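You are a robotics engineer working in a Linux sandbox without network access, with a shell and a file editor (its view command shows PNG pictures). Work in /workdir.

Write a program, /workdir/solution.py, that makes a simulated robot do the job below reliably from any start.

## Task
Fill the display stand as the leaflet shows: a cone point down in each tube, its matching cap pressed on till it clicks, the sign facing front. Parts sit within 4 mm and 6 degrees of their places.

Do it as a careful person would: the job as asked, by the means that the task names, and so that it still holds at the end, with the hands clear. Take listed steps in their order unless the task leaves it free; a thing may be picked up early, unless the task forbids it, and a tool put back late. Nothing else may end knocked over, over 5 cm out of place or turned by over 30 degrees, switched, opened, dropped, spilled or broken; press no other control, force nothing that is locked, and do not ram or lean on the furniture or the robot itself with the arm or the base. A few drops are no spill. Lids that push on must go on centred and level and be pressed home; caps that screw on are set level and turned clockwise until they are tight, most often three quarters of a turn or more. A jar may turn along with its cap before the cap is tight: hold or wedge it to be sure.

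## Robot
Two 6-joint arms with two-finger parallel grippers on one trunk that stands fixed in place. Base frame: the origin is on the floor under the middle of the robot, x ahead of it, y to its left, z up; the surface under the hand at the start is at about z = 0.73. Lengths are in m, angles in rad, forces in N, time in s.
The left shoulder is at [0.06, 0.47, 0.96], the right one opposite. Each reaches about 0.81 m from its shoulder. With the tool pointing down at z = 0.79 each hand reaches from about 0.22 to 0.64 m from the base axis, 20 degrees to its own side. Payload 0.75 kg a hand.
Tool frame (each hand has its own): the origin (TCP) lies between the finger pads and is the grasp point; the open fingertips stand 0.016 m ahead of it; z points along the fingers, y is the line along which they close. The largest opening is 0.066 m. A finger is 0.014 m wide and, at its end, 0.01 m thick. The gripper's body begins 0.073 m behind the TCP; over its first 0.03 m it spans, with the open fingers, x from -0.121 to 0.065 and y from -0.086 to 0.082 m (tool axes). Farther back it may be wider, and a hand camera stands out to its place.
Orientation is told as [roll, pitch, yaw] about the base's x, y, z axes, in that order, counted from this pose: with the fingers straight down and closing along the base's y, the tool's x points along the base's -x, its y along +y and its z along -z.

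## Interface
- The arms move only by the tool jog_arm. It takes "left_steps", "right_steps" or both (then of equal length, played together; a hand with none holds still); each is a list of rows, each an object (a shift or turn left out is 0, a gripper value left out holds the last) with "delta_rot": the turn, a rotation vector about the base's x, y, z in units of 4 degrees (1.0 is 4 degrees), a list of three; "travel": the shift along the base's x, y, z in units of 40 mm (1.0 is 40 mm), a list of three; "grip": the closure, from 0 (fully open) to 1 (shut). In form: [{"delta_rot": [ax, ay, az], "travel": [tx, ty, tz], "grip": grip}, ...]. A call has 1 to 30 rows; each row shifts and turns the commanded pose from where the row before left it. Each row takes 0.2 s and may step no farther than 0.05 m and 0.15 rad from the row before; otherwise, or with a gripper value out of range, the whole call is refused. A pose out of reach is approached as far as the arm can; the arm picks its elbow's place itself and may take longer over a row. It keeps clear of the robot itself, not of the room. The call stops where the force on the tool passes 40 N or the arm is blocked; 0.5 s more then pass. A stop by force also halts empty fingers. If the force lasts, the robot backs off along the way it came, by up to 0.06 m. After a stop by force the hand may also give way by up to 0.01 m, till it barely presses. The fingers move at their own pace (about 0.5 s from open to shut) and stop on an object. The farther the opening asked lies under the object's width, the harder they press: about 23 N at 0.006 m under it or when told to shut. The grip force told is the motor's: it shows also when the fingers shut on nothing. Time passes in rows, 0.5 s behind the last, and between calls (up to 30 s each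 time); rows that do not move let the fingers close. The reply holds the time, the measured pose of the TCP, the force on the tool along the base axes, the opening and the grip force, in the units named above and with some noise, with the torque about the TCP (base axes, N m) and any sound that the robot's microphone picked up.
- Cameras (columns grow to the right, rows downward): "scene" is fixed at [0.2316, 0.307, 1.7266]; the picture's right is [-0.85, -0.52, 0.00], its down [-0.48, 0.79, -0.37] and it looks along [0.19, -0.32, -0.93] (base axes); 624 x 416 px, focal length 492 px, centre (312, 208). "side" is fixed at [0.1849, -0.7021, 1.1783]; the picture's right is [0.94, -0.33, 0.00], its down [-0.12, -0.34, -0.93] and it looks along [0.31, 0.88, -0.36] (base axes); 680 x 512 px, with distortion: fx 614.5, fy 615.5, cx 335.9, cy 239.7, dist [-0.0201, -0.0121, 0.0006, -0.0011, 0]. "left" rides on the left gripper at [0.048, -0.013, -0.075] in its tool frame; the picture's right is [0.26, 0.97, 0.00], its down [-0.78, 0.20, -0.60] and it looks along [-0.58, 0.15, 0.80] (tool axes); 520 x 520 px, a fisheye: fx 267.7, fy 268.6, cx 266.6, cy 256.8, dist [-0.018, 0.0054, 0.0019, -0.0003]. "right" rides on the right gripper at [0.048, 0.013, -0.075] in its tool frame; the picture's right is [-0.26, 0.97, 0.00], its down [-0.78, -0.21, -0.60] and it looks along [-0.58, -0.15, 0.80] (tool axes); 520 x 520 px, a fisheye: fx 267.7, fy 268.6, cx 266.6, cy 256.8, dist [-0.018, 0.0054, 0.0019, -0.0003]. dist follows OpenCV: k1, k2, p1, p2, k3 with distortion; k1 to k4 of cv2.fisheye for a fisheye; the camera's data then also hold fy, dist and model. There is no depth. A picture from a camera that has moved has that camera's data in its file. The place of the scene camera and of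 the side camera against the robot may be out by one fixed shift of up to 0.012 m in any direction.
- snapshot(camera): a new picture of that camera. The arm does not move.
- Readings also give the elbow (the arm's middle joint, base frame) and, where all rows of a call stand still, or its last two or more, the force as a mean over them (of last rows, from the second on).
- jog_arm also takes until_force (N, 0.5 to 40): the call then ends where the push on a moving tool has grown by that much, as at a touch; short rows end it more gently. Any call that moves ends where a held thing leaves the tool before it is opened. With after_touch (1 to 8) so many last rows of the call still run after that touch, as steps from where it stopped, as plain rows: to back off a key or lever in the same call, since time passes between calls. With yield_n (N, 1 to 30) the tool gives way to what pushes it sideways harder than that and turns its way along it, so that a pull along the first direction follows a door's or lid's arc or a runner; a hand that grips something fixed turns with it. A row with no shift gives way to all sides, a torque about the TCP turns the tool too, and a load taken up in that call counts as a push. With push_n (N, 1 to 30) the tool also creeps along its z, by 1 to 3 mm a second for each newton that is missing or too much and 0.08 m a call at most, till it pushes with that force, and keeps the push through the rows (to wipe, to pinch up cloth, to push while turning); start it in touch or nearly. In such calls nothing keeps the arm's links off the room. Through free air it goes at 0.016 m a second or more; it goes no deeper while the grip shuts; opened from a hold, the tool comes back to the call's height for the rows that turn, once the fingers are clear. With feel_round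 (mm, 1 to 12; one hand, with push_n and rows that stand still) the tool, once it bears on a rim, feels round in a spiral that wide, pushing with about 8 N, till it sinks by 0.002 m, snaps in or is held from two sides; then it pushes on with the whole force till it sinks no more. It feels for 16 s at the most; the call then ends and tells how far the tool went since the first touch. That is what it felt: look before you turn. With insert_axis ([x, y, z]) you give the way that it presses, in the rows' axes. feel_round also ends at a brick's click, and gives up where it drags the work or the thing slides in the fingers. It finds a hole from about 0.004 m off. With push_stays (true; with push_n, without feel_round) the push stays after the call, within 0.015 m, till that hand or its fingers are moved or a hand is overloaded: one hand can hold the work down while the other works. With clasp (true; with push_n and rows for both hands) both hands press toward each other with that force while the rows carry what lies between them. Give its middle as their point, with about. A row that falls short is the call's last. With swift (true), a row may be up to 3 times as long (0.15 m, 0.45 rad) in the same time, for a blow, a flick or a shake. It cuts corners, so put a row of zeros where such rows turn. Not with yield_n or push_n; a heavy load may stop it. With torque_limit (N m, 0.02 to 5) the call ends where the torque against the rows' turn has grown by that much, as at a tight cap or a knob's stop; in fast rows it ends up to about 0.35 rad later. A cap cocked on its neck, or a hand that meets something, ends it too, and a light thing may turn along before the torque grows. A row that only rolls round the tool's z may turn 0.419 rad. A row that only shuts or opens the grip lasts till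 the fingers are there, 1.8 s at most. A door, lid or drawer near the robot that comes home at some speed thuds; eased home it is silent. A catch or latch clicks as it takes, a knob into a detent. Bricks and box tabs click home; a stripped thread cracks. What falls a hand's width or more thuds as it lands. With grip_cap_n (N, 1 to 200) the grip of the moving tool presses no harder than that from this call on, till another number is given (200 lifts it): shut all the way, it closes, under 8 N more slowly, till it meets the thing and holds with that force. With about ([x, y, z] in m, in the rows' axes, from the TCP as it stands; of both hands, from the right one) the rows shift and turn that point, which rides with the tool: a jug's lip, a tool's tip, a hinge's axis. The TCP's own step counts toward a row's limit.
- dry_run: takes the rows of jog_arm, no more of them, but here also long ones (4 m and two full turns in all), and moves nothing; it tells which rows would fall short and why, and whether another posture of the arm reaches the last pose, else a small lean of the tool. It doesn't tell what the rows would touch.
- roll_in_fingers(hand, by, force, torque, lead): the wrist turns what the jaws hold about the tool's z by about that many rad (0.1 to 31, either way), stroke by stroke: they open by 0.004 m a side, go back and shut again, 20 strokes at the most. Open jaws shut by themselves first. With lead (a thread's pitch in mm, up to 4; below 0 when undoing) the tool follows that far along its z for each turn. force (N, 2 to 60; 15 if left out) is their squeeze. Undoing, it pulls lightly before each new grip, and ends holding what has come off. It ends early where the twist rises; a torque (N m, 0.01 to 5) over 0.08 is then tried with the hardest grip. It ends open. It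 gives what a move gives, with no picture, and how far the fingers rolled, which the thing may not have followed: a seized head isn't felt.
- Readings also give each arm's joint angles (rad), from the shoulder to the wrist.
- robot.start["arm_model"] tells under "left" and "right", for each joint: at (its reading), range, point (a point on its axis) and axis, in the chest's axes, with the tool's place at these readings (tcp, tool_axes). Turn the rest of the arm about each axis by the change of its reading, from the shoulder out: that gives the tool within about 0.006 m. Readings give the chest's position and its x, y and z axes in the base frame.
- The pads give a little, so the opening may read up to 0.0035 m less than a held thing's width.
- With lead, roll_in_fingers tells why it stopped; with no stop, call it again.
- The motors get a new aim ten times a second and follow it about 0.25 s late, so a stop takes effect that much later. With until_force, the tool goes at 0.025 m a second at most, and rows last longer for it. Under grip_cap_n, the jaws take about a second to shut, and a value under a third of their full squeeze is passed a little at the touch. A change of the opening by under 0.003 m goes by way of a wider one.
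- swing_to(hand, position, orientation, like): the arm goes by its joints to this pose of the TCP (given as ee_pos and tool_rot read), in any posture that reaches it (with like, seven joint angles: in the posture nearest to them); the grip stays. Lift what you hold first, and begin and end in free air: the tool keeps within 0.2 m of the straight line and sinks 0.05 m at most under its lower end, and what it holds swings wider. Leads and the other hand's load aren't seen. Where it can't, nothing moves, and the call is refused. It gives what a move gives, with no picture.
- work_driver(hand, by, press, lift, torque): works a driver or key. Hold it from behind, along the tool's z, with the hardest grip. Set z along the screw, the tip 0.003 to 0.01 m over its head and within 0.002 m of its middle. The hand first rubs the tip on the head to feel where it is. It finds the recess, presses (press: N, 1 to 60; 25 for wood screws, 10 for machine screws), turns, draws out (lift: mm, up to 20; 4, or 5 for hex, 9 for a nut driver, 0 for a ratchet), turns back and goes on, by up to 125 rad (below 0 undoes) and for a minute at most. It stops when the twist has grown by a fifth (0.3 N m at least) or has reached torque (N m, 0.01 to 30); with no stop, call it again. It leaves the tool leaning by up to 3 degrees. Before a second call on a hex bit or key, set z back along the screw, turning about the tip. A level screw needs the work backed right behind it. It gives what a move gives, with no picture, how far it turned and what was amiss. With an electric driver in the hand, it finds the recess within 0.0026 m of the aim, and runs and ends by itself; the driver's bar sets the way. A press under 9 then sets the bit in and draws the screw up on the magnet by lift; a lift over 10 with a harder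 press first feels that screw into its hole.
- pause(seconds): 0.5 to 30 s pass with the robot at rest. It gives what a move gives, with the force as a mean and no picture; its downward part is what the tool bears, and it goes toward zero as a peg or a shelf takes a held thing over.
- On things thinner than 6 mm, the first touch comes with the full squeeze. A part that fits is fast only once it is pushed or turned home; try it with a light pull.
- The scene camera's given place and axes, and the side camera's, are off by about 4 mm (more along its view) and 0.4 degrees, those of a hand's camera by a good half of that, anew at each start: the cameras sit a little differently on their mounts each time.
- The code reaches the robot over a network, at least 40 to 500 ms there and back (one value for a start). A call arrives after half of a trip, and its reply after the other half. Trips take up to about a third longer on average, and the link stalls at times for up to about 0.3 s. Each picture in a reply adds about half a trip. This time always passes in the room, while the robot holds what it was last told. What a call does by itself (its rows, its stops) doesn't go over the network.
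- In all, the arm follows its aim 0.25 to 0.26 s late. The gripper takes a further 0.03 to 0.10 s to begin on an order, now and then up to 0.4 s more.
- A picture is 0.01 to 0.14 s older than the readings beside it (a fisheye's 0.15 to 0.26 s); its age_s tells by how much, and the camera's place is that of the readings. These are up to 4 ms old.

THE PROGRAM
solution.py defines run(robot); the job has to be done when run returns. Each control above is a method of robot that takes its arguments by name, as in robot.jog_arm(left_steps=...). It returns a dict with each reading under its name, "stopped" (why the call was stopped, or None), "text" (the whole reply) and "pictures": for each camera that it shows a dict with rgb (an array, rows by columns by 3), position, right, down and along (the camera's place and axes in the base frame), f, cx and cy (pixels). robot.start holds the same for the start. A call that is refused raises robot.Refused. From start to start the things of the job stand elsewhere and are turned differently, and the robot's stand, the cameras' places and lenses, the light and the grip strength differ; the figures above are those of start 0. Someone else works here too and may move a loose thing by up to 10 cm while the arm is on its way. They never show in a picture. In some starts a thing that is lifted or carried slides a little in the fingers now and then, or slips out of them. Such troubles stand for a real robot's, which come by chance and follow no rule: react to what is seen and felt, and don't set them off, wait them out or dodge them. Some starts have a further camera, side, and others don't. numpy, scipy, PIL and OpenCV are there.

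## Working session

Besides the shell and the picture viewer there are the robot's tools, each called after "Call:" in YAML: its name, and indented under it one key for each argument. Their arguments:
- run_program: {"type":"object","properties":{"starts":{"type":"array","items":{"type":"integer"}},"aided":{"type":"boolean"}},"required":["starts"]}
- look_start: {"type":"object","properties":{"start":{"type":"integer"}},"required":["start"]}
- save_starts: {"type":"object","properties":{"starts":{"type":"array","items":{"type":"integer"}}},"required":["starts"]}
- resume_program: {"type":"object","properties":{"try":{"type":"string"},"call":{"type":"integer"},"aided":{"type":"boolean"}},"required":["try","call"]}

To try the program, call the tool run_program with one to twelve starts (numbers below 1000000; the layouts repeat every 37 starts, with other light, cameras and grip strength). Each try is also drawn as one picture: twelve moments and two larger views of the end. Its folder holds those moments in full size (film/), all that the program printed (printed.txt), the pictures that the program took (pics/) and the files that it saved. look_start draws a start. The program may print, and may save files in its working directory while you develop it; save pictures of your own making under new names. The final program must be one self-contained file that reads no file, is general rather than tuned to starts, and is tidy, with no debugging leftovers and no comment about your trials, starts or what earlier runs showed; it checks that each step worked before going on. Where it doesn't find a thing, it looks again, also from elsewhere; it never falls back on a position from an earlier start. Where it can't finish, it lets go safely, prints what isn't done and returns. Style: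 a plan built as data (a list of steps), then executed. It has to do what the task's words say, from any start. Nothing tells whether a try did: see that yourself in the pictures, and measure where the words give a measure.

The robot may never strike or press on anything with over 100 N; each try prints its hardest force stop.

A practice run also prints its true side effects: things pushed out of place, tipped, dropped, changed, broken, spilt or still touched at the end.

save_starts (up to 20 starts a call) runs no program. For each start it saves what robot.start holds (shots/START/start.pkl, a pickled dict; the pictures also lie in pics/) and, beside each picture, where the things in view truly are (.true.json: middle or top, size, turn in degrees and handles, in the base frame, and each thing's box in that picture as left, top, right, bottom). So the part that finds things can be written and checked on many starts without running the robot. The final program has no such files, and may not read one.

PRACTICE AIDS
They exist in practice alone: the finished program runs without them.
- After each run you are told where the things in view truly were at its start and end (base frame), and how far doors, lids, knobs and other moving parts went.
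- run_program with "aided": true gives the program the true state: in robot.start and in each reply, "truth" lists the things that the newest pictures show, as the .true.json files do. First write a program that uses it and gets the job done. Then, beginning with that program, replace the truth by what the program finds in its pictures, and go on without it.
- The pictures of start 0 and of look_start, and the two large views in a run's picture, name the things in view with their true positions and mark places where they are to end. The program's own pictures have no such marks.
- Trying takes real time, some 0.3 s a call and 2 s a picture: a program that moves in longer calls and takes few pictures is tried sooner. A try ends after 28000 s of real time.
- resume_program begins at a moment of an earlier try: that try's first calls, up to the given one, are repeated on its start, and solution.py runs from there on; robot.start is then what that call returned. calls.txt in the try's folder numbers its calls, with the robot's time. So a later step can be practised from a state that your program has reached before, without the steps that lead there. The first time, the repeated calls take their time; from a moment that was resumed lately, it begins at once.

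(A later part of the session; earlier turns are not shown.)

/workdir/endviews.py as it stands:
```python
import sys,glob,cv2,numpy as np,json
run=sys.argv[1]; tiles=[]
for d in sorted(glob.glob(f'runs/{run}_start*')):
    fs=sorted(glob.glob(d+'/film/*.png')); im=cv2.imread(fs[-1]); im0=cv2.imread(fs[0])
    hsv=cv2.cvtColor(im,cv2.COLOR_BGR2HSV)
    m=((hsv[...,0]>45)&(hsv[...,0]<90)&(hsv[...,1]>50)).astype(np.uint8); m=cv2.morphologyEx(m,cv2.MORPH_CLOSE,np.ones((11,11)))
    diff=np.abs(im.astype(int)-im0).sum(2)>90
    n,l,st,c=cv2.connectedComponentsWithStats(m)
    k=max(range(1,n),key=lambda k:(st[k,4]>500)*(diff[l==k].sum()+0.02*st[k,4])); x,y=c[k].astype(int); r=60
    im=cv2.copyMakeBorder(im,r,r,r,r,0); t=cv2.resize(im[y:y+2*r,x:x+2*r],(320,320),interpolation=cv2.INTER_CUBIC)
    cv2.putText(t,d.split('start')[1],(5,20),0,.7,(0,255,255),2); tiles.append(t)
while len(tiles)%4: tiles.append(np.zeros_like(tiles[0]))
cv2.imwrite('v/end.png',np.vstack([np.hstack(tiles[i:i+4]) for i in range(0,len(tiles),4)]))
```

Call:
run_program:
  starts: [5001,5002,5003,5004,5005,5006,5007,5008,5009,5010,5011,5012]

```text
start 5001: the program ran to its end; ended at 718 s after 359 calls; force stops 0; side effects: none; picture: runs/039_start5001/film.png
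truly, at the start (base frame, m): display stand middle [0.427, 0.131, 0.758], turned -87.0 degrees; clear tube middle [0.56, 0.333, 0.795], turned -77.0 degrees; brown cone middle [0.487, -0.032, 0.792], turned -98.0 degrees; clear tube middle [0.571, 0.289, 0.795], turned -77.0 degrees; white cone middle [0.397, -0.02, 0.792], turned -98.0 degrees; clear tube middle [0.581, 0.244, 0.795], turned -77.0 degrees; pink cone middle [0.442, -0.026, 0.792], turned -98.0 degrees; clear tube middle [0.605, 0.344, 0.795], turned -77.0 degrees; brown cone middle [0.481, -0.07, 0.792], turned -98.0 degrees; clear tube middle [0.615, 0.299, 0.795], turned -77.0 degrees; white cone middle [0.392, -0.057, 0.792], turned -98.0 degrees; clear tube middle [0.626, 0.254, 0.795], turned -77.0 degrees; pink cone middle [0.437, -0.064, 0.792], turned -98.0 degrees; sign middle [0.584, -0.182, 0.757], turned -128.0 degrees; brown cap middle [0.395, 0.256, 0.738], turned -118.0 degrees; white cap middle [0.379, 0.325, 0.738], turned -91.0 degrees
truly, at the end (base frame, m): display stand middle [0.427, 0.131, 0.758], turned -87.0 degrees; clear tube middle [0.418, 0.085, 0.797], turned -99.0 degrees; brown cone middle [0.414, 0.178, 0.797], turned -75.0 degrees; clear tube middle [0.415, 0.131, 0.797], turned -86.0 degrees; white cone middle [0.414, 0.13, 0.797], turned -75.0 degrees; clear tube middle [0.412, 0.176, 0.797], turned -98.0 degrees; pink cone middle [0.419, 0.084, 0.796], turned -74.0 degrees; clear tube middle [0.465, 0.087, 0.816], turned -87.0 degrees; brown cone middle [0.46, 0.179, 0.817], turned 41.0 degrees; clear tube middle [0.463, 0.134, 0.816], turned -86.0 degrees; white cone middle [0.462, 0.134, 0.816], turned -73.0 degrees; clear tube middle [0.46, 0.18,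 0.816], turned -74.0 degrees; pink cone middle [0.465, 0.087, 0.816], turned -47.0 degrees; sign middle [0.378, 0.13, 0.757], turned -87.0 degrees; brown cap middle [0.412, 0.176, 0.853], turned -37.0 degrees; white cap middle [0.463, 0.134, 0.873], turned -105.0 degrees
done

start 5002: the program ran to its end; ended at 783 s after 378 calls; force stops 0; side effects: none; picture: runs/039_start5002/film.png
truly, at the start (base frame, m): display stand middle [0.362, 0.084, 0.758], turned -80.0 degrees; clear tube middle [0.432, 0.334, 0.795], turned -82.0 degrees; brown cone middle [0.366, -0.127, 0.792], turned -93.0 degrees; clear tube middle [0.438, 0.289, 0.795], turned -82.0 degrees; white cone middle [0.276, -0.121, 0.792], turned -93.0 degrees; clear tube middle [0.445, 0.243, 0.795], turned -82.0 degrees; pink cone middle [0.321, -0.124, 0.792], turned -93.0 degrees; clear tube middle [0.477, 0.341, 0.795], turned -82.0 degrees; brown cone middle [0.364, -0.165, 0.792], turned -93.0 degrees; clear tube middle [0.484, 0.295, 0.795], turned -82.0 degrees; white cone middle [0.274, -0.159, 0.792], turned -93.0 degrees; clear tube middle [0.49, 0.25, 0.795], turned -82.0 degrees; pink cone middle [0.319, -0.162, 0.792], turned -93.0 degrees; sign middle [0.372, -0.294, 0.757], turned -113.0 degrees; brown cap middle [0.202, 0.17, 0.738], turned -70.0 degrees; white cap middle [0.343, 0.37, 0.738], turned -105.0 degrees
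truly, at the end (base frame, m): display stand middle [0.362, 0.084, 0.758], turned -80.0 degrees; clear tube middle [0.358, 0.037, 0.797], turned -103.0 degrees; brown cone middle [0.342, 0.126, 0.796], turned -115.0 degrees; clear tube middle [0.351, 0.082, 0.797], turned -102.0 degrees; white cone middle [0.35, 0.084, 0.797], turned -56.0 degrees; clear tube middle [0.342, 0.127, 0.797], turned -103.0 degrees; pink cone middle [0.357, 0.038, 0.796], turned -104.0 degrees; clear tube middle [0.406, 0.045, 0.816], turned -104.0 degrees; brown cone middle [0.388, 0.137, 0.817], turned -165.0 degrees; clear tube middle [0.398, 0.091, 0.816], turned -90.0 degrees; white cone middle [0.396, 0.093, 0.817], turned -43.0 degrees; clear tube middle [0.39, 0.136, 0.816], turned -103.0 degrees; pink cone middle [0.405, 0.047, 0.817], turned -139.0 degrees; sign middle [0.314, 0.077, 0.757], turned -80.0 degrees; brown cap middle [0.342, 0.127, 0.853], turned 92.0 degrees; white cap middle [0.351, 0.082, 0.853], turned -110.0 degrees
press a brown cap on tube 1: the brown cap is not where it was
done

start 5003: the program ran to its end; ended at 863 s after 373 calls; force stops 0; side effects: none; picture: runs/039_start5003/film.png
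truly, at the start (base frame, m): display stand middle [0.416, -0.028, 0.758], turned -20.0 degrees; clear tube middle [0.515, 0.286, 0.795], turned -112.0 degrees; brown cone middle [0.403, -0.165, 0.792], turned -87.0 degrees; clear tube middle [0.497, 0.244, 0.795], turned -112.0 degrees; white cone middle [0.313, -0.171, 0.792], turned -87.0 degrees; clear tube middle [0.48, 0.201, 0.795], turned -112.0 degrees; pink cone middle [0.358, -0.168, 0.792], turned -87.0 degrees; clear tube middle [0.557, 0.268, 0.795], turned -112.0 degrees; brown cone middle [0.405, -0.203, 0.792], turned -87.0 degrees; clear tube middle [0.54, 0.226, 0.795], turned -112.0 degrees; white cone middle [0.316, -0.209, 0.792], turned -87.0 degrees; clear tube middle [0.522, 0.183, 0.795], turned -112.0 degrees; pink cone middle [0.36, -0.206, 0.792], turned -87.0 degrees; sign middle [0.437, -0.308, 0.757], turned -97.0 degrees; brown cap middle [0.326, 0.106, 0.738], turned -97.0 degrees; white cap middle [0.377, 0.282, 0.738], turned -104.0 degrees
truly, at the end (base frame, m): display stand middle [0.416, -0.028, 0.758], turned -20.0 degrees; clear tube middle [0.456, -0.055, 0.797], turned -104.0 degrees; brown cone middle [0.385, 0.022, 0.816], turned -92.0 degrees; clear tube middle [0.369, -0.024, 0.797], turned -101.0 degrees; white cone middle [0.41, -0.038, 0.797], turned -91.0 degrees; clear tube middle [0.385, 0.022, 0.816], turned -128.0 degrees; pink cone middle [0.47, -0.01, 0.817], turned -46.0 degrees; clear tube middle [0.412, -0.039, 0.797], turned -115.0 degrees; brown cone middle [0.367, -0.025, 0.797], turned -71.0 degrees; clear tube middle [0.471, -0.01, 0.816], turned -116.0 degrees; white cone middle [0.428, 0.006, 0.816], turned -34.0 degrees; clear tube middle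 [0.429, 0.006, 0.816], turned -128.0 degrees; pink cone middle [0.455, -0.054, 0.797], turned -94.0 degrees; sign middle [0.401, -0.074, 0.757], turned -20.0 degrees; brown cap middle [0.369, -0.024, 0.853], turned -81.0 degrees; white cap middle [0.412, -0.039, 0.853], turned -77.0 degrees
done

start 5004: the program ran to its end; ended at 896 s after 395 calls; force stops 0; side effects: none; picture: runs/039_start5004/film.png
truly, at the start (base frame, m): display stand middle [0.352, 0.023, 0.758], turned -122.0 degrees; clear tube middle [0.473, 0.271, 0.795], turned -62.0 degrees; brown cone middle [0.48, -0.178, 0.792], turned -90.0 degrees; clear tube middle [0.495, 0.231, 0.795], turned -62.0 degrees; white cone middle [0.39, -0.178, 0.792], turned -90.0 degrees; clear tube middle [0.516, 0.19, 0.795], turned -62.0 degrees; pink cone middle [0.435, -0.178, 0.792], turned -90.0 degrees; clear tube middle [0.514, 0.293, 0.795], turned -62.0 degrees; brown cone middle [0.481, -0.216, 0.792], turned -90.0 degrees; clear tube middle [0.535, 0.252, 0.795], turned -62.0 degrees; white cone middle [0.391, -0.216, 0.792], turned -90.0 degrees; clear tube middle [0.557, 0.212, 0.795], turned -62.0 degrees; pink cone middle [0.436, -0.216, 0.792], turned -90.0 degrees; sign middle [0.282, -0.181, 0.757], turned -88.0 degrees; brown cap middle [0.305, 0.152, 0.738], turned -59.0 degrees; white cap middle [0.399, 0.305, 0.738], turned -79.0 degrees
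truly, at the end (base frame, m): display stand middle [0.352, 0.024, 0.758], turned -123.0 degrees; clear tube middle [0.316, -0.009, 0.797], turned -109.0 degrees; brown cone middle [0.363, 0.069, 0.797], turned -116.0 degrees; clear tube middle [0.357, -0.034, 0.816], turned -100.0 degrees; white cone middle [0.339, 0.03, 0.797], turned -102.0 degrees; clear tube middle [0.382, 0.005, 0.816], turned -99.0 degrees; pink cone middle [0.315, -0.008, 0.796], turned -89.0 degrees; clear tube middle [0.341, 0.03, 0.797], turned -111.0 degrees; brown cone middle [0.406, 0.042, 0.816], turned -8.0 degrees; clear tube middle [0.366, 0.069, 0.797], turned -86.0 degrees; white cone middle [0.38, 0.006, 0.817], turned -73.0 degrees; clear tube middle [0.407, 0.043, 0.816], turned -76.0 degrees; pink cone middle [0.357, -0.034, 0.816], turned -63.0 degrees; sign middle [0.311, 0.05, 0.757], turned -123.0 degrees; brown cap middle [0.366, 0.069, 0.853], turned -73.0 degrees; white cap middle [0.341, 0.03, 0.853], turned -129.0 degrees
done

start 5005: the program ran to its end; ended at 850 s after 399 calls; force stops 0; side effects: none; picture: runs/039_start5005/film.png
truly, at the start (base frame, m): display stand middle [0.365, 0.074, 0.758], turned -3.0 degrees; clear tube middle [0.5, 0.149, 0.795], turned -94.0 degrees; brown cone middle [0.421, -0.072, 0.792], turned -78.0 degrees; clear tube middle [0.497, 0.103, 0.795], turned -94.0 degrees; white cone middle [0.333, -0.09, 0.792], turned -78.0 degrees; clear tube middle [0.494, 0.057, 0.795], turned -94.0 degrees; pink cone middle [0.377, -0.081, 0.792], turned -78.0 degrees; clear tube middle [0.546, 0.146, 0.795], turned -94.0 degrees; brown cone middle [0.429, -0.109, 0.792], turned -78.0 degrees; clear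 tube middle [0.543, 0.1, 0.795], turned -94.0 degrees; white cone middle [0.341, -0.128, 0.792], turned -78.0 degrees; clear tube middle [0.54, 0.054, 0.795], turned -94.0 degrees; pink cone middle [0.385, -0.118, 0.792], turned -78.0 degrees; sign middle [0.503, -0.299, 0.757], turned -75.0 degrees; brown cap middle [0.236, 0.057, 0.738], turned -88.0 degrees; white cap middle [0.415, 0.257, 0.738], turned -78.0 degrees
truly, at the end (base frame, m): display stand middle [0.365, 0.074, 0.758], turned -3.0 degrees; clear tube middle [0.411, 0.059, 0.797], turned -99.0 degrees; brown cone middle [0.32, 0.111, 0.816], turned -108.0 degrees; clear tube middle [0.364, 0.061, 0.797], turned -99.0 degrees; white cone middle [0.364, 0.062, 0.796], turned -88.0 degrees; clear tube middle [0.412, 0.107, 0.816], turned -93.0 degrees; pink cone middle [0.41, 0.059, 0.796], turned -39.0 degrees; clear tube middle [0.318, 0.064, 0.797], turned -98.0 degrees; brown cone middle [0.321, 0.066, 0.797], turned -76.0 degrees; clear tube middle [0.367, 0.109, 0.816], turned -123.0 degrees; white cone middle [0.368, 0.11, 0.816], turned -31.0 degrees; clear tube middle [0.321, 0.111, 0.816], turned -63.0 degrees; pink cone middle [0.412, 0.108, 0.816], turned -93.0 degrees; sign middle [0.363, 0.025, 0.757], turned -3.0 degrees; brown cap middle [0.318, 0.064, 0.853], turned -100.0 degrees; white cap middle [0.364, 0.061, 0.853], turned -93.0 degrees
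done

start 5006: the program ran to its end; ended at 839 s after 421 calls; force stops 0; side effects: none; picture: runs/039_start5006/film.png
truly, at the start (base frame, m): display stand middle [0.345, 0.0, 0.758], turned -89.0 degrees; clear tube middle [0.463, 0.281, 0.795], turned -101.0 degrees; brown cone middle [0.489, -0.142, 0.792], turned -100.0 degrees; clear tube middle [0.454, 0.236, 0.795], turned -101.0 degrees; white cone middle [0.401, -0.126, 0.792], turned -100.0 degrees; clear tube middle [0.446, 0.191, 0.795], turned -101.0 degrees; pink cone middle [0.445, -0.134, 0.792], turned -100.0 degrees; clear tube middle [0.508, 0.273, 0.795], turned -101.0 degrees; brown cone middle [0.482, -0.18, 0.792], turned -100.0 degrees; clear tube middle [0.499, 0.228, 0.795], turned -101.0 degrees; white cone middle [0.394, -0.164, 0.792], turned -100.0 degrees; clear tube middle [0.491, 0.182, 0.795], turned -101.0 degrees; pink cone middle [0.438, -0.172, 0.792], turned -100.0 degrees; sign middle [0.259, -0.211, 0.757], turned -58.0 degrees; brown cap middle [0.211, 0.083, 0.738], turned 59.0 degrees; white cap middle [0.257, 0.154, 0.738], turned -53.0 degrees
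truly, at the end (base frame, m): display stand middle [0.345, 0.0, 0.758], turned -89.0 degrees; clear tube middle [0.334, -0.046, 0.797], turned -113.0 degrees; brown cone middle [0.379, 0.048, 0.817], turned -67.0 degrees; clear tube middle [0.333, 0.0, 0.797], turned -114.0 degrees; white cone middle [0.38, 0.002, 0.817], turned -100.0 degrees; clear tube middle [0.333, 0.046, 0.797], turned -115.0 degrees; pink cone middle [0.381, -0.046, 0.817], turned -92.0 degrees; clear tube middle [0.383, -0.046, 0.816], turned -102.0 degrees; brown cone middle [0.332, 0.045, 0.797], turned -65.0 degrees; clear tube middle [0.381, 0.0, 0.816], turned -100.0 degrees; white cone middle [0.332, 0.001, 0.796], turned -90.0 degrees; clear tube middle [0.38, 0.046, 0.816], turned -126.0 degrees; pink cone middle [0.332, -0.046, 0.797], turned -83.0 degrees; sign middle [0.297, -0.002, 0.757], turned -89.0 degrees; brown cap middle [0.38, 0.046, 0.873], turned -175.0 degrees; white cap middle [0.333, 0.0, 0.853], turned -70.0 degrees
done

start 5007: the program ran to its end; ended at 774 s after 367 calls; force stops 0; side effects: none; picture: runs/039_start5007/film.png
truly, at the start (base frame, m): display stand middle [0.496, 0.1, 0.758], turned -84.0 degrees; clear tube middle [0.634, 0.374, 0.795], turned -92.0 degrees; brown cone middle [0.506, -0.066, 0.792], turned -91.0 degrees; clear tube middle [0.632, 0.328, 0.795], turned -92.0 degrees; white cone middle [0.416, -0.064, 0.792], turned -91.0 degrees; clear tube middle [0.63, 0.282, 0.795], turned -92.0 degrees; pink cone middle [0.461, -0.065, 0.792], turned -91.0 degrees; clear tube middle [0.68, 0.372, 0.795], turned -92.0 degrees; brown cone middle [0.505, -0.104, 0.792], turned -91.0 degrees; clear tube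 middle [0.678, 0.326, 0.795], turned -92.0 degrees; white cone middle [0.415, -0.102, 0.792], turned -91.0 degrees; clear tube middle [0.676, 0.28, 0.795], turned -92.0 degrees; pink cone middle [0.46, -0.103, 0.792], turned -91.0 degrees; sign middle [0.491, -0.25, 0.757], turned -85.0 degrees; brown cap middle [0.39, 0.232, 0.738], turned -86.0 degrees; white cap middle [0.448, 0.402, 0.738], turned -94.0 degrees
truly, at the end (base frame, m): display stand middle [0.496, 0.101, 0.758], turned -84.0 degrees; clear tube middle [0.489, 0.053, 0.797], turned -96.0 degrees; brown cone middle [0.529, 0.151, 0.817], turned -121.0 degrees; clear tube middle [0.484, 0.099, 0.797], turned -96.0 degrees; white cone middle [0.485, 0.1, 0.796], turned -96.0 degrees; clear tube middle [0.48, 0.145, 0.797], turned -121.0 degrees; pink cone middle [0.49, 0.055, 0.797], turned -122.0 degrees; clear tube middle [0.537, 0.059, 0.816], turned -99.0 degrees; brown cone middle [0.481, 0.144, 0.797], turned -147.0 degrees; clear tube middle [0.532, 0.104, 0.816], turned -120.0 degrees; white cone middle [0.531, 0.106, 0.817], turned -89.0 degrees; clear tube middle [0.527, 0.15, 0.816], turned -133.0 degrees; pink cone middle [0.537, 0.06, 0.816], turned -107.0 degrees; sign middle [0.448, 0.096, 0.757], turned -84.0 degrees; brown cap middle [0.527, 0.15, 0.873], turned -38.0 degrees; white cap middle [0.484, 0.099, 0.853], turned -117.0 degrees
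done

start 5008: the program ran to its end; ended at 873 s after 405 calls; force stops 0; side effects: none; picture: runs/039_start5008/film.png
truly, at the start (base frame, m): display stand middle [0.556, 0.018, 0.758], turned -178.0 degrees; clear tube middle [0.504, 0.265, 0.795], turned -94.0 degrees; brown cone middle [0.42, -0.097, 0.792], turned -116.0 degrees; clear tube middle [0.501, 0.22, 0.795], turned -94.0 degrees; white cone middle [0.339, -0.057, 0.792], turned -116.0 degrees; clear tube middle [0.497, 0.174, 0.795], turned -94.0 degrees; pink cone middle [0.379, -0.077, 0.792], turned -116.0 degrees; clear tube middle [0.55, 0.262, 0.795], turned -94.0 degrees; brown cone middle [0.403, -0.131, 0.792], turned -116.0 degrees; clear tube middle [0.546, 0.216, 0.795], turned -94.0 degrees; white cone middle [0.322, -0.091, 0.792], turned -116.0 degrees; clear tube middle [0.543, 0.17, 0.795], turned -94.0 degrees; pink cone middle [0.363, -0.111, 0.792], turned -116.0 degrees; sign middle [0.56, -0.216, 0.757], turned -103.0 degrees; brown cap middle [0.298, 0.073, 0.738], turned -96.0 degrees; white cap middle [0.293, 0.277, 0.738], turned 14.0 degrees
truly, at the end (base frame, m): display stand middle [0.556, 0.018, 0.758], turned -178.0 degrees; clear tube middle [0.509, 0.029, 0.797], turned -83.0 degrees; brown cone middle [0.6, 0.033, 0.797], turned -106.0 degrees; clear tube middle [0.602, -0.016, 0.816], turned 145.0 degrees; white cone middle [0.557, 0.031, 0.796], turned -75.0 degrees; clear tube middle [0.601, 0.032, 0.797], turned -166.0 degrees; pink cone middle [0.51, 0.028, 0.797], turned -94.0 degrees; clear tube middle [0.511, -0.019, 0.816], turned -178.0 degrees; brown cone middle [0.602, -0.016, 0.816], turned 144.0 degrees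; clear tube middle [0.557, -0.018, 0.816], turned 170.0 degrees; white cone middle [0.559, -0.018, 0.817], turned -143.0 degrees; clear tube middle [0.556, 0.031, 0.797], turned -165.0 degrees; pink cone middle [0.511, -0.02, 0.816], turned -118.0 degrees; sign middle [0.554, 0.067, 0.757], turned -178.0 degrees; brown cap middle [0.601, 0.032, 0.853], turned 25.0 degrees; white cap middle [0.557, -0.018, 0.873], turned -104.0 degrees
done

start 5009: the program ran to its end; ended at 780 s after 388 calls; force stops 0; side effects: none; picture: runs/039_start5009/film.png
truly, at the start (base frame, m): display stand middle [0.549, 0.034, 0.758], turned 50.0 degrees; clear tube middle [0.639, 0.354, 0.795], turned -109.0 degrees; brown cone middle [0.526, -0.114, 0.792], turned -83.0 degrees; clear tube middle [0.624, 0.311, 0.795], turned -109.0 degrees; white cone middle [0.437, -0.126, 0.792], turned -83.0 degrees; clear tube middle [0.609, 0.267, 0.795], turned -109.0 degrees; pink cone middle [0.481, -0.12, 0.792], turned -83.0 degrees; clear tube middle [0.682, 0.339, 0.795], turned -109.0 degrees; brown cone middle [0.531, -0.152, 0.792], turned -83.0 degrees; clear tube middle [0.667, 0.296, 0.795], turned -109.0 degrees; white cone middle [0.442, -0.164, 0.792], turned -83.0 degrees; clear tube middle [0.652, 0.252, 0.795], turned -109.0 degrees; pink cone middle [0.486, -0.158, 0.792], turned -83.0 degrees; sign middle [0.524, -0.289, 0.757], turned -111.0 degrees; brown cap middle [0.449, 0.199, 0.738], turned -110.0 degrees; white cap middle [0.528, 0.328, 0.738], turned -101.0 degrees
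truly, at the end (base frame, m): display stand middle [0.549, 0.035, 0.758], turned 50.0 degrees; clear tube middle [0.528, -0.009, 0.797], turned -105.0 degrees; brown cone middle [0.491, 0.022, 0.816], turned -97.0 degrees; clear tube middle [0.557, 0.028, 0.797], turned -105.0 degrees; white cone middle [0.556, 0.026, 0.797], turned -47.0 degrees; clear tube middle [0.492, 0.022, 0.816], turned -128.0 degrees; pink cone middle [0.55, 0.095, 0.817], turned -149.0 degrees; clear tube middle [0.587, 0.062, 0.797], turned -117.0 degrees; brown cone middle [0.53, -0.007, 0.797], turned -106.0 degrees; clear tube middle [0.551, 0.093, 0.816], turned -120.0 degrees; white cone middle [0.52, 0.059, 0.817], turned 12.0 degrees; clear tube middle [0.521, 0.058, 0.816], turned -118.0 degrees; pink cone middle [0.587, 0.064, 0.797], turned -144.0 degrees; sign middle [0.587, 0.005, 0.757], turned 50.0 degrees; brown cap middle [0.492, 0.022, 0.873], turned -73.0 degrees; white cap middle [0.557, 0.028, 0.853], turned -63.0 degrees
done

start 5010: the program ran to its end; ended at 759 s after 384 calls; force stops 0; side effects: none; picture: runs/039_start5010/film.png
truly, at the start (base frame, m): display stand middle [0.461, 0.043, 0.758], turned 163.0 degrees; clear tube middle [0.59, 0.34, 0.795], turned -103.0 degrees; brown cone middle [0.592, -0.103, 0.792], turned -82.0 degrees; clear tube middle [0.58, 0.295, 0.795], turned -103.0 degrees; white cone middle [0.503, -0.116, 0.792], turned -82.0 degrees; clear tube middle [0.57, 0.25, 0.795], turned -103.0 degrees; pink cone middle [0.547, -0.109, 0.792], turned -82.0 degrees; clear tube middle [0.635, 0.33, 0.795], turned -103.0 degrees; brown cone middle [0.597, -0.141, 0.792], turned -82.0 degrees; clear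 tube middle [0.625, 0.285, 0.795], turned -103.0 degrees; white cone middle [0.508, -0.153, 0.792], turned -82.0 degrees; clear tube middle [0.615, 0.24, 0.795], turned -103.0 degrees; pink cone middle [0.553, -0.147, 0.792], turned -82.0 degrees; sign middle [0.382, -0.182, 0.757], turned -55.0 degrees; brown cap middle [0.39, 0.165, 0.738], turned -88.0 degrees; white cap middle [0.468, 0.366, 0.738], turned -76.0 degrees
truly, at the end (base frame, m): display stand middle [0.461, 0.043, 0.758], turned 163.0 degrees; clear tube middle [0.508, 0.042, 0.797], turned -101.0 degrees; brown cone middle [0.494, -0.005, 0.816], turned -46.0 degrees; clear tube middle [0.464, 0.055, 0.797], turned -90.0 degrees; white cone middle [0.45, 0.009, 0.816], turned -88.0 degrees; clear tube middle [0.421, 0.068, 0.797], turned -125.0 degrees; pink cone middle [0.406, 0.023, 0.816], turned -53.0 degrees; clear tube middle [0.495, -0.004, 0.816], turned -113.0 degrees; brown cone middle [0.508, 0.041, 0.796], turned -50.0 degrees; clear tube middle [0.451, 0.009, 0.816], turned -113.0 degrees; white cone middle [0.464, 0.057, 0.797], turned -90.0 degrees; clear tube middle [0.406, 0.023, 0.816], turned -131.0 degrees; pink cone middle [0.422, 0.07, 0.797], turned -89.0 degrees; sign middle [0.476, 0.09, 0.757], turned 163.0 degrees; brown cap middle [0.495, -0.004, 0.873], turned -153.0 degrees; white cap middle [0.464, 0.055, 0.853], turned -164.0 degrees
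done

start 5011: the program ran to its end; ended at 825 s after 362 calls; force stops 0; side effects: none; picture: runs/039_start5011/film.png
truly, at the start (base frame, m): display stand middle [0.323, 0.041, 0.758], turned -30.0 degrees; clear tube middle [0.482, 0.336, 0.795], turned -104.0 degrees; brown cone middle [0.409, -0.098, 0.792], turned -80.0 degrees; clear tube middle [0.471, 0.291, 0.795], turned -104.0 degrees; white cone middle [0.321, -0.113, 0.792], turned -80.0 degrees; clear tube middle [0.46, 0.246, 0.795], turned -104.0 degrees; pink cone middle [0.365, -0.106, 0.792], turned -80.0 degrees; clear tube middle [0.527, 0.325, 0.795], turned -104.0 degrees; brown cone middle [0.416, -0.136, 0.792], turned -80.0 degrees; clear tube middle [0.516, 0.28, 0.795], turned -104.0 degrees; white cone middle [0.327, -0.151, 0.792], turned -80.0 degrees; clear tube middle [0.505, 0.235, 0.795], turned -104.0 degrees; pink cone middle [0.371, -0.143, 0.792], turned -80.0 degrees; sign middle [0.452, -0.284, 0.757], turned -118.0 degrees; brown cap middle [0.324, 0.17, 0.738], turned -109.0 degrees; white cap middle [0.381, 0.347, 0.738], turned -102.0 degrees
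truly, at the end (base frame, m): display stand middle [0.323, 0.041, 0.758], turned -30.0 degrees; clear tube middle [0.357, 0.007, 0.797], turned -102.0 degrees; brown cone middle [0.303, 0.094, 0.816], turned -32.0 degrees; clear tube middle [0.318, 0.03, 0.797], turned -101.0 degrees; white cone middle [0.343, 0.072, 0.816], turned -101.0 degrees; clear tube middle [0.278, 0.054, 0.797], turned -139.0 degrees; pink cone middle [0.382, 0.05, 0.816], turned -52.0 degrees; clear tube middle [0.382, 0.049, 0.816], turned -101.0 degrees; brown cone middle [0.277, 0.054, 0.796], turned -67.0 degrees; clear tube middle [0.342, 0.072, 0.816], turned -102.0 degrees; white cone middle [0.318, 0.031, 0.796], turned -66.0 degrees; clear tube middle [0.302, 0.094, 0.816], turned -128.0 degrees; pink cone middle [0.356, 0.008, 0.796], turned -79.0 degrees; sign middle [0.299, -0.001, 0.757], turned -30.0 degrees; brown cap middle [0.302, 0.094, 0.873], turned 160.0 degrees; white cap middle [0.318, 0.03, 0.853], turned -144.0 degrees
done

start 5012: the program ran to its end; ended at 738 s after 362 calls; force stops 0; side effects: none; picture: runs/039_start5012/film.png
truly, at the start (base frame, m): display stand middle [0.406, 0.082, 0.758], turned 13.0 degrees; clear tube middle [0.559, 0.324, 0.795], turned -92.0 degrees; brown cone middle [0.516, -0.084, 0.792], turned -94.0 degrees; clear tube middle [0.558, 0.278, 0.795], turned -92.0 degrees; white cone middle [0.426, -0.079, 0.792], turned -94.0 degrees; clear tube middle [0.556, 0.233, 0.795], turned -92.0 degrees; pink cone middle [0.471, -0.081, 0.792], turned -94.0 degrees; clear tube middle [0.605, 0.323, 0.795], turned -92.0 degrees; brown cone middle [0.513, -0.122, 0.792], turned -94.0 degrees; clear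 tube middle [0.604, 0.277, 0.795], turned -92.0 degrees; white cone middle [0.424, -0.116, 0.792], turned -94.0 degrees; clear tube middle [0.602, 0.231, 0.795], turned -92.0 degrees; pink cone middle [0.469, -0.119, 0.792], turned -94.0 degrees; sign middle [0.418, -0.251, 0.757], turned -84.0 degrees; brown cap middle [0.349, 0.192, 0.738], turned -74.0 degrees; white cap middle [0.417, 0.359, 0.738], turned -88.0 degrees
truly, at the end (base frame, m): display stand middle [0.406, 0.082, 0.758], turned 13.0 degrees; clear tube middle [0.454, 0.082, 0.797], turned -94.0 degrees; brown cone middle [0.351, 0.105, 0.816], turned -60.0 degrees; clear tube middle [0.408, 0.07, 0.797], turned -82.0 degrees; white cone middle [0.408, 0.07, 0.796], turned -118.0 degrees; clear tube middle [0.364, 0.059, 0.797], turned -107.0 degrees; pink cone middle [0.441, 0.129, 0.817], turned -45.0 degrees; clear tube middle [0.443, 0.128, 0.816], turned -95.0 degrees; brown cone middle [0.363, 0.059, 0.796], turned -77.0 degrees; clear tube middle [0.397, 0.117, 0.816], turned -95.0 degrees; white cone middle [0.396, 0.115, 0.817], turned 2.0 degrees; clear tube middle [0.352, 0.106, 0.816], turned -119.0 degrees; pink cone middle [0.453, 0.083, 0.796], turned -131.0 degrees; sign middle [0.416, 0.035, 0.757], turned 13.0 degrees; brown cap middle [0.352, 0.106, 0.873], turned 12.0 degrees; white cap middle [0.408, 0.07, 0.853], turned -111.0 degrees
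done
```

```bash
cd /workdir && cmp solution.py good_038.py && echo same && python endviews.py 039 && for d in runs/039_start*; do echo "$d: $(cat $d/printed.txt | tr '\n' '|')"; done; ls runs/039_start5001
```

```text
same
runs/039_start5001: done|
runs/039_start5002: press a brown cap on tube 1: the brown cap is not where it was|done|
runs/039_start5003: done|
runs/039_start5004: done|
runs/039_start5005: done|
runs/039_start5006: done|
runs/039_start5007: done|
runs/039_start5008: done|
runs/039_start5009: done|
runs/039_start5010: done|
runs/039_start5011: done|
runs/039_start5012: done|
calls.txt
film
film.png
pics
printed.txt
solution.py
```

View /workdir/v/end.png

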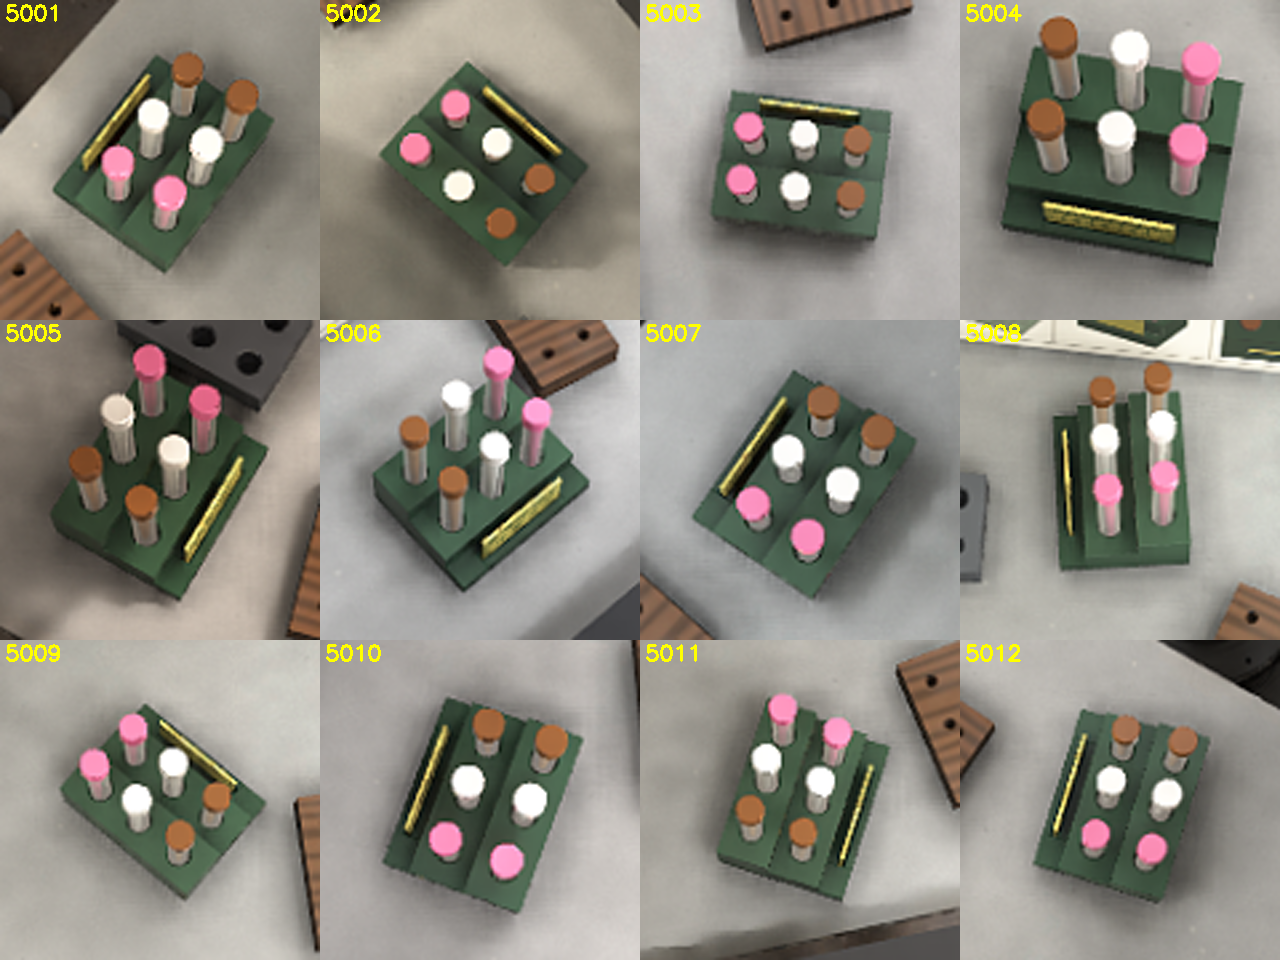

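```bash
cd /workdir && head -c 900 runs/039_start5001/calls.txt; echo; echo ---; for d in runs/038_start* runs/039_start*; do echo "$d click:$(grep -ci click $d/calls.txt) thud:$(grep -ci thud $d/calls.txt) left:$(grep -ciE 'slip|left the' $d/calls.txt)"; done; echo ---; grep -n -i "click" solution.py; awk '/def set_cap/,/def set_sign/' solution.py | head -90
```

```text
1 3.3 s jog_arm
2 7.7 s jog_arm
3 7.8 s snapshot
4 24.1 s jog_arm
5 24.2 s snapshot
6 27.8 s jog_arm
7 27.9 s snapshot
8 31.9 s jog_arm
9 32.0 s snapshot
10 38.9 s jog_arm
11 43.2 s jog_arm
12 43.3 s snapshot
13 47.3 s jog_arm
14 47.4 s snapshot
15 51.4 s jog_arm
16 51.5 s snapshot
17 56.9 s jog_arm
18 57.0 s snapshot
19 60.1 s jog_arm
20 61.5 s jog_arm
21 65.0 s jog_arm
22 68.7 s jog_arm
23 68.8 s snapshot
24 72.4 s jog_arm
25 72.5 s snapshot
26 75.6 s jog_arm
27 77.1 s jog_arm
28 79.0 s jog_arm
29 81.0 s jog_arm
30 81.3 s snapshot
31 85.2 s jog_arm
32 85.3 s snapshot
33 88.1 s jog_arm
34 89.5 s jog_arm
35 93.0 s jog_arm
36 96.1 s jog_arm
37 96.2 s snapshot
38 99.6 s jog_arm
39 99.7 s snapshot
40 102.8 s jog_arm
41 104.2 s jog_arm
42 106.1 s jog_arm
43 108.1 s jog_arm
44 108.2 s snapshot
45 109.7 s jog_arm
46 112.8 s jog_arm
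47 112.9 s snapshot
48 115.8 s jog_arm
49 117.2 s jog_arm
50 1
---
runs/038_start457 click:0 thud:0 left:0
runs/038_start458 click:0 thud:0 left:0
runs/038_start459 click:0 thud:0 left:0
runs/038_start460 click:0 thud:0 left:0
runs/038_start461 click:0 thud:0 left:0
runs/038_start462 click:0 thud:0 left:0
runs/038_start463 click:0 thud:0 left:0
runs/038_start464 click:0 thud:0 left:0
runs/038_start465 click:0 thud:0 left:0
runs/038_start466 click:0 thud:0 left:0
runs/038_start467 click:0 thud:0 left:0
runs/038_start480 click:0 thud:0 left:0
runs/039_start5001 click:0 thud:0 left:0
runs/039_start5002 click:0 thud:0 left:0
runs/039_start5003 click:0 thud:0 left:0
runs/039_start5004 click:0 thud:0 left:0
runs/039_start5005 click:0 thud:0 left:0
runs/039_start5006 click:0 thud:0 left:0
runs/039_start5007 click:0 thud:0 left:0
runs/039_start5008 click:0 thud:0 left:0
runs/039_start5009 click:0 thud:0 left:0
runs/039_start5010 click:0 thud:0 left:0
runs/039_start5011 click:0 thud:0 left:0
runs/039_start5012 click:0 thud:0 left:0
---
1184:    def clicked(self):
2166:        while not arm.clicked and force < 25 and carry.height() > -0.006:
2170:        if not arm.clicked:
2171:            raise Trouble("the cap has not clicked")
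    def set_cap(self, seat):
        tube, places = self.placed[TUBE, seat], [(0, CAP_ON_TUBE)]
        carry = self.bring(self.fetch(CAP, self.colours[seat], tube, places), tube, places)
        arm, force = carry.arm, 0
        arm.sounds = ""
        self.enter(carry, TUBE.height - CAP_ON_TUBE[2, 3], 0.002)
        while not arm.clicked and force < 25 and carry.height() > -0.006:
            arm.press(carry.aim(), tube.top, force + np.array([1.5, 3.5, 5]))
            force += 5
        arm.press(arm.hand.pose(), tube.top, [force / 2, 0, -2])
        if not arm.clicked:
            raise Trouble("the cap has not clicked")
        self.let_go(carry, seat, CAP_ON_TUBE)

    def set_sign(self, seat):
```

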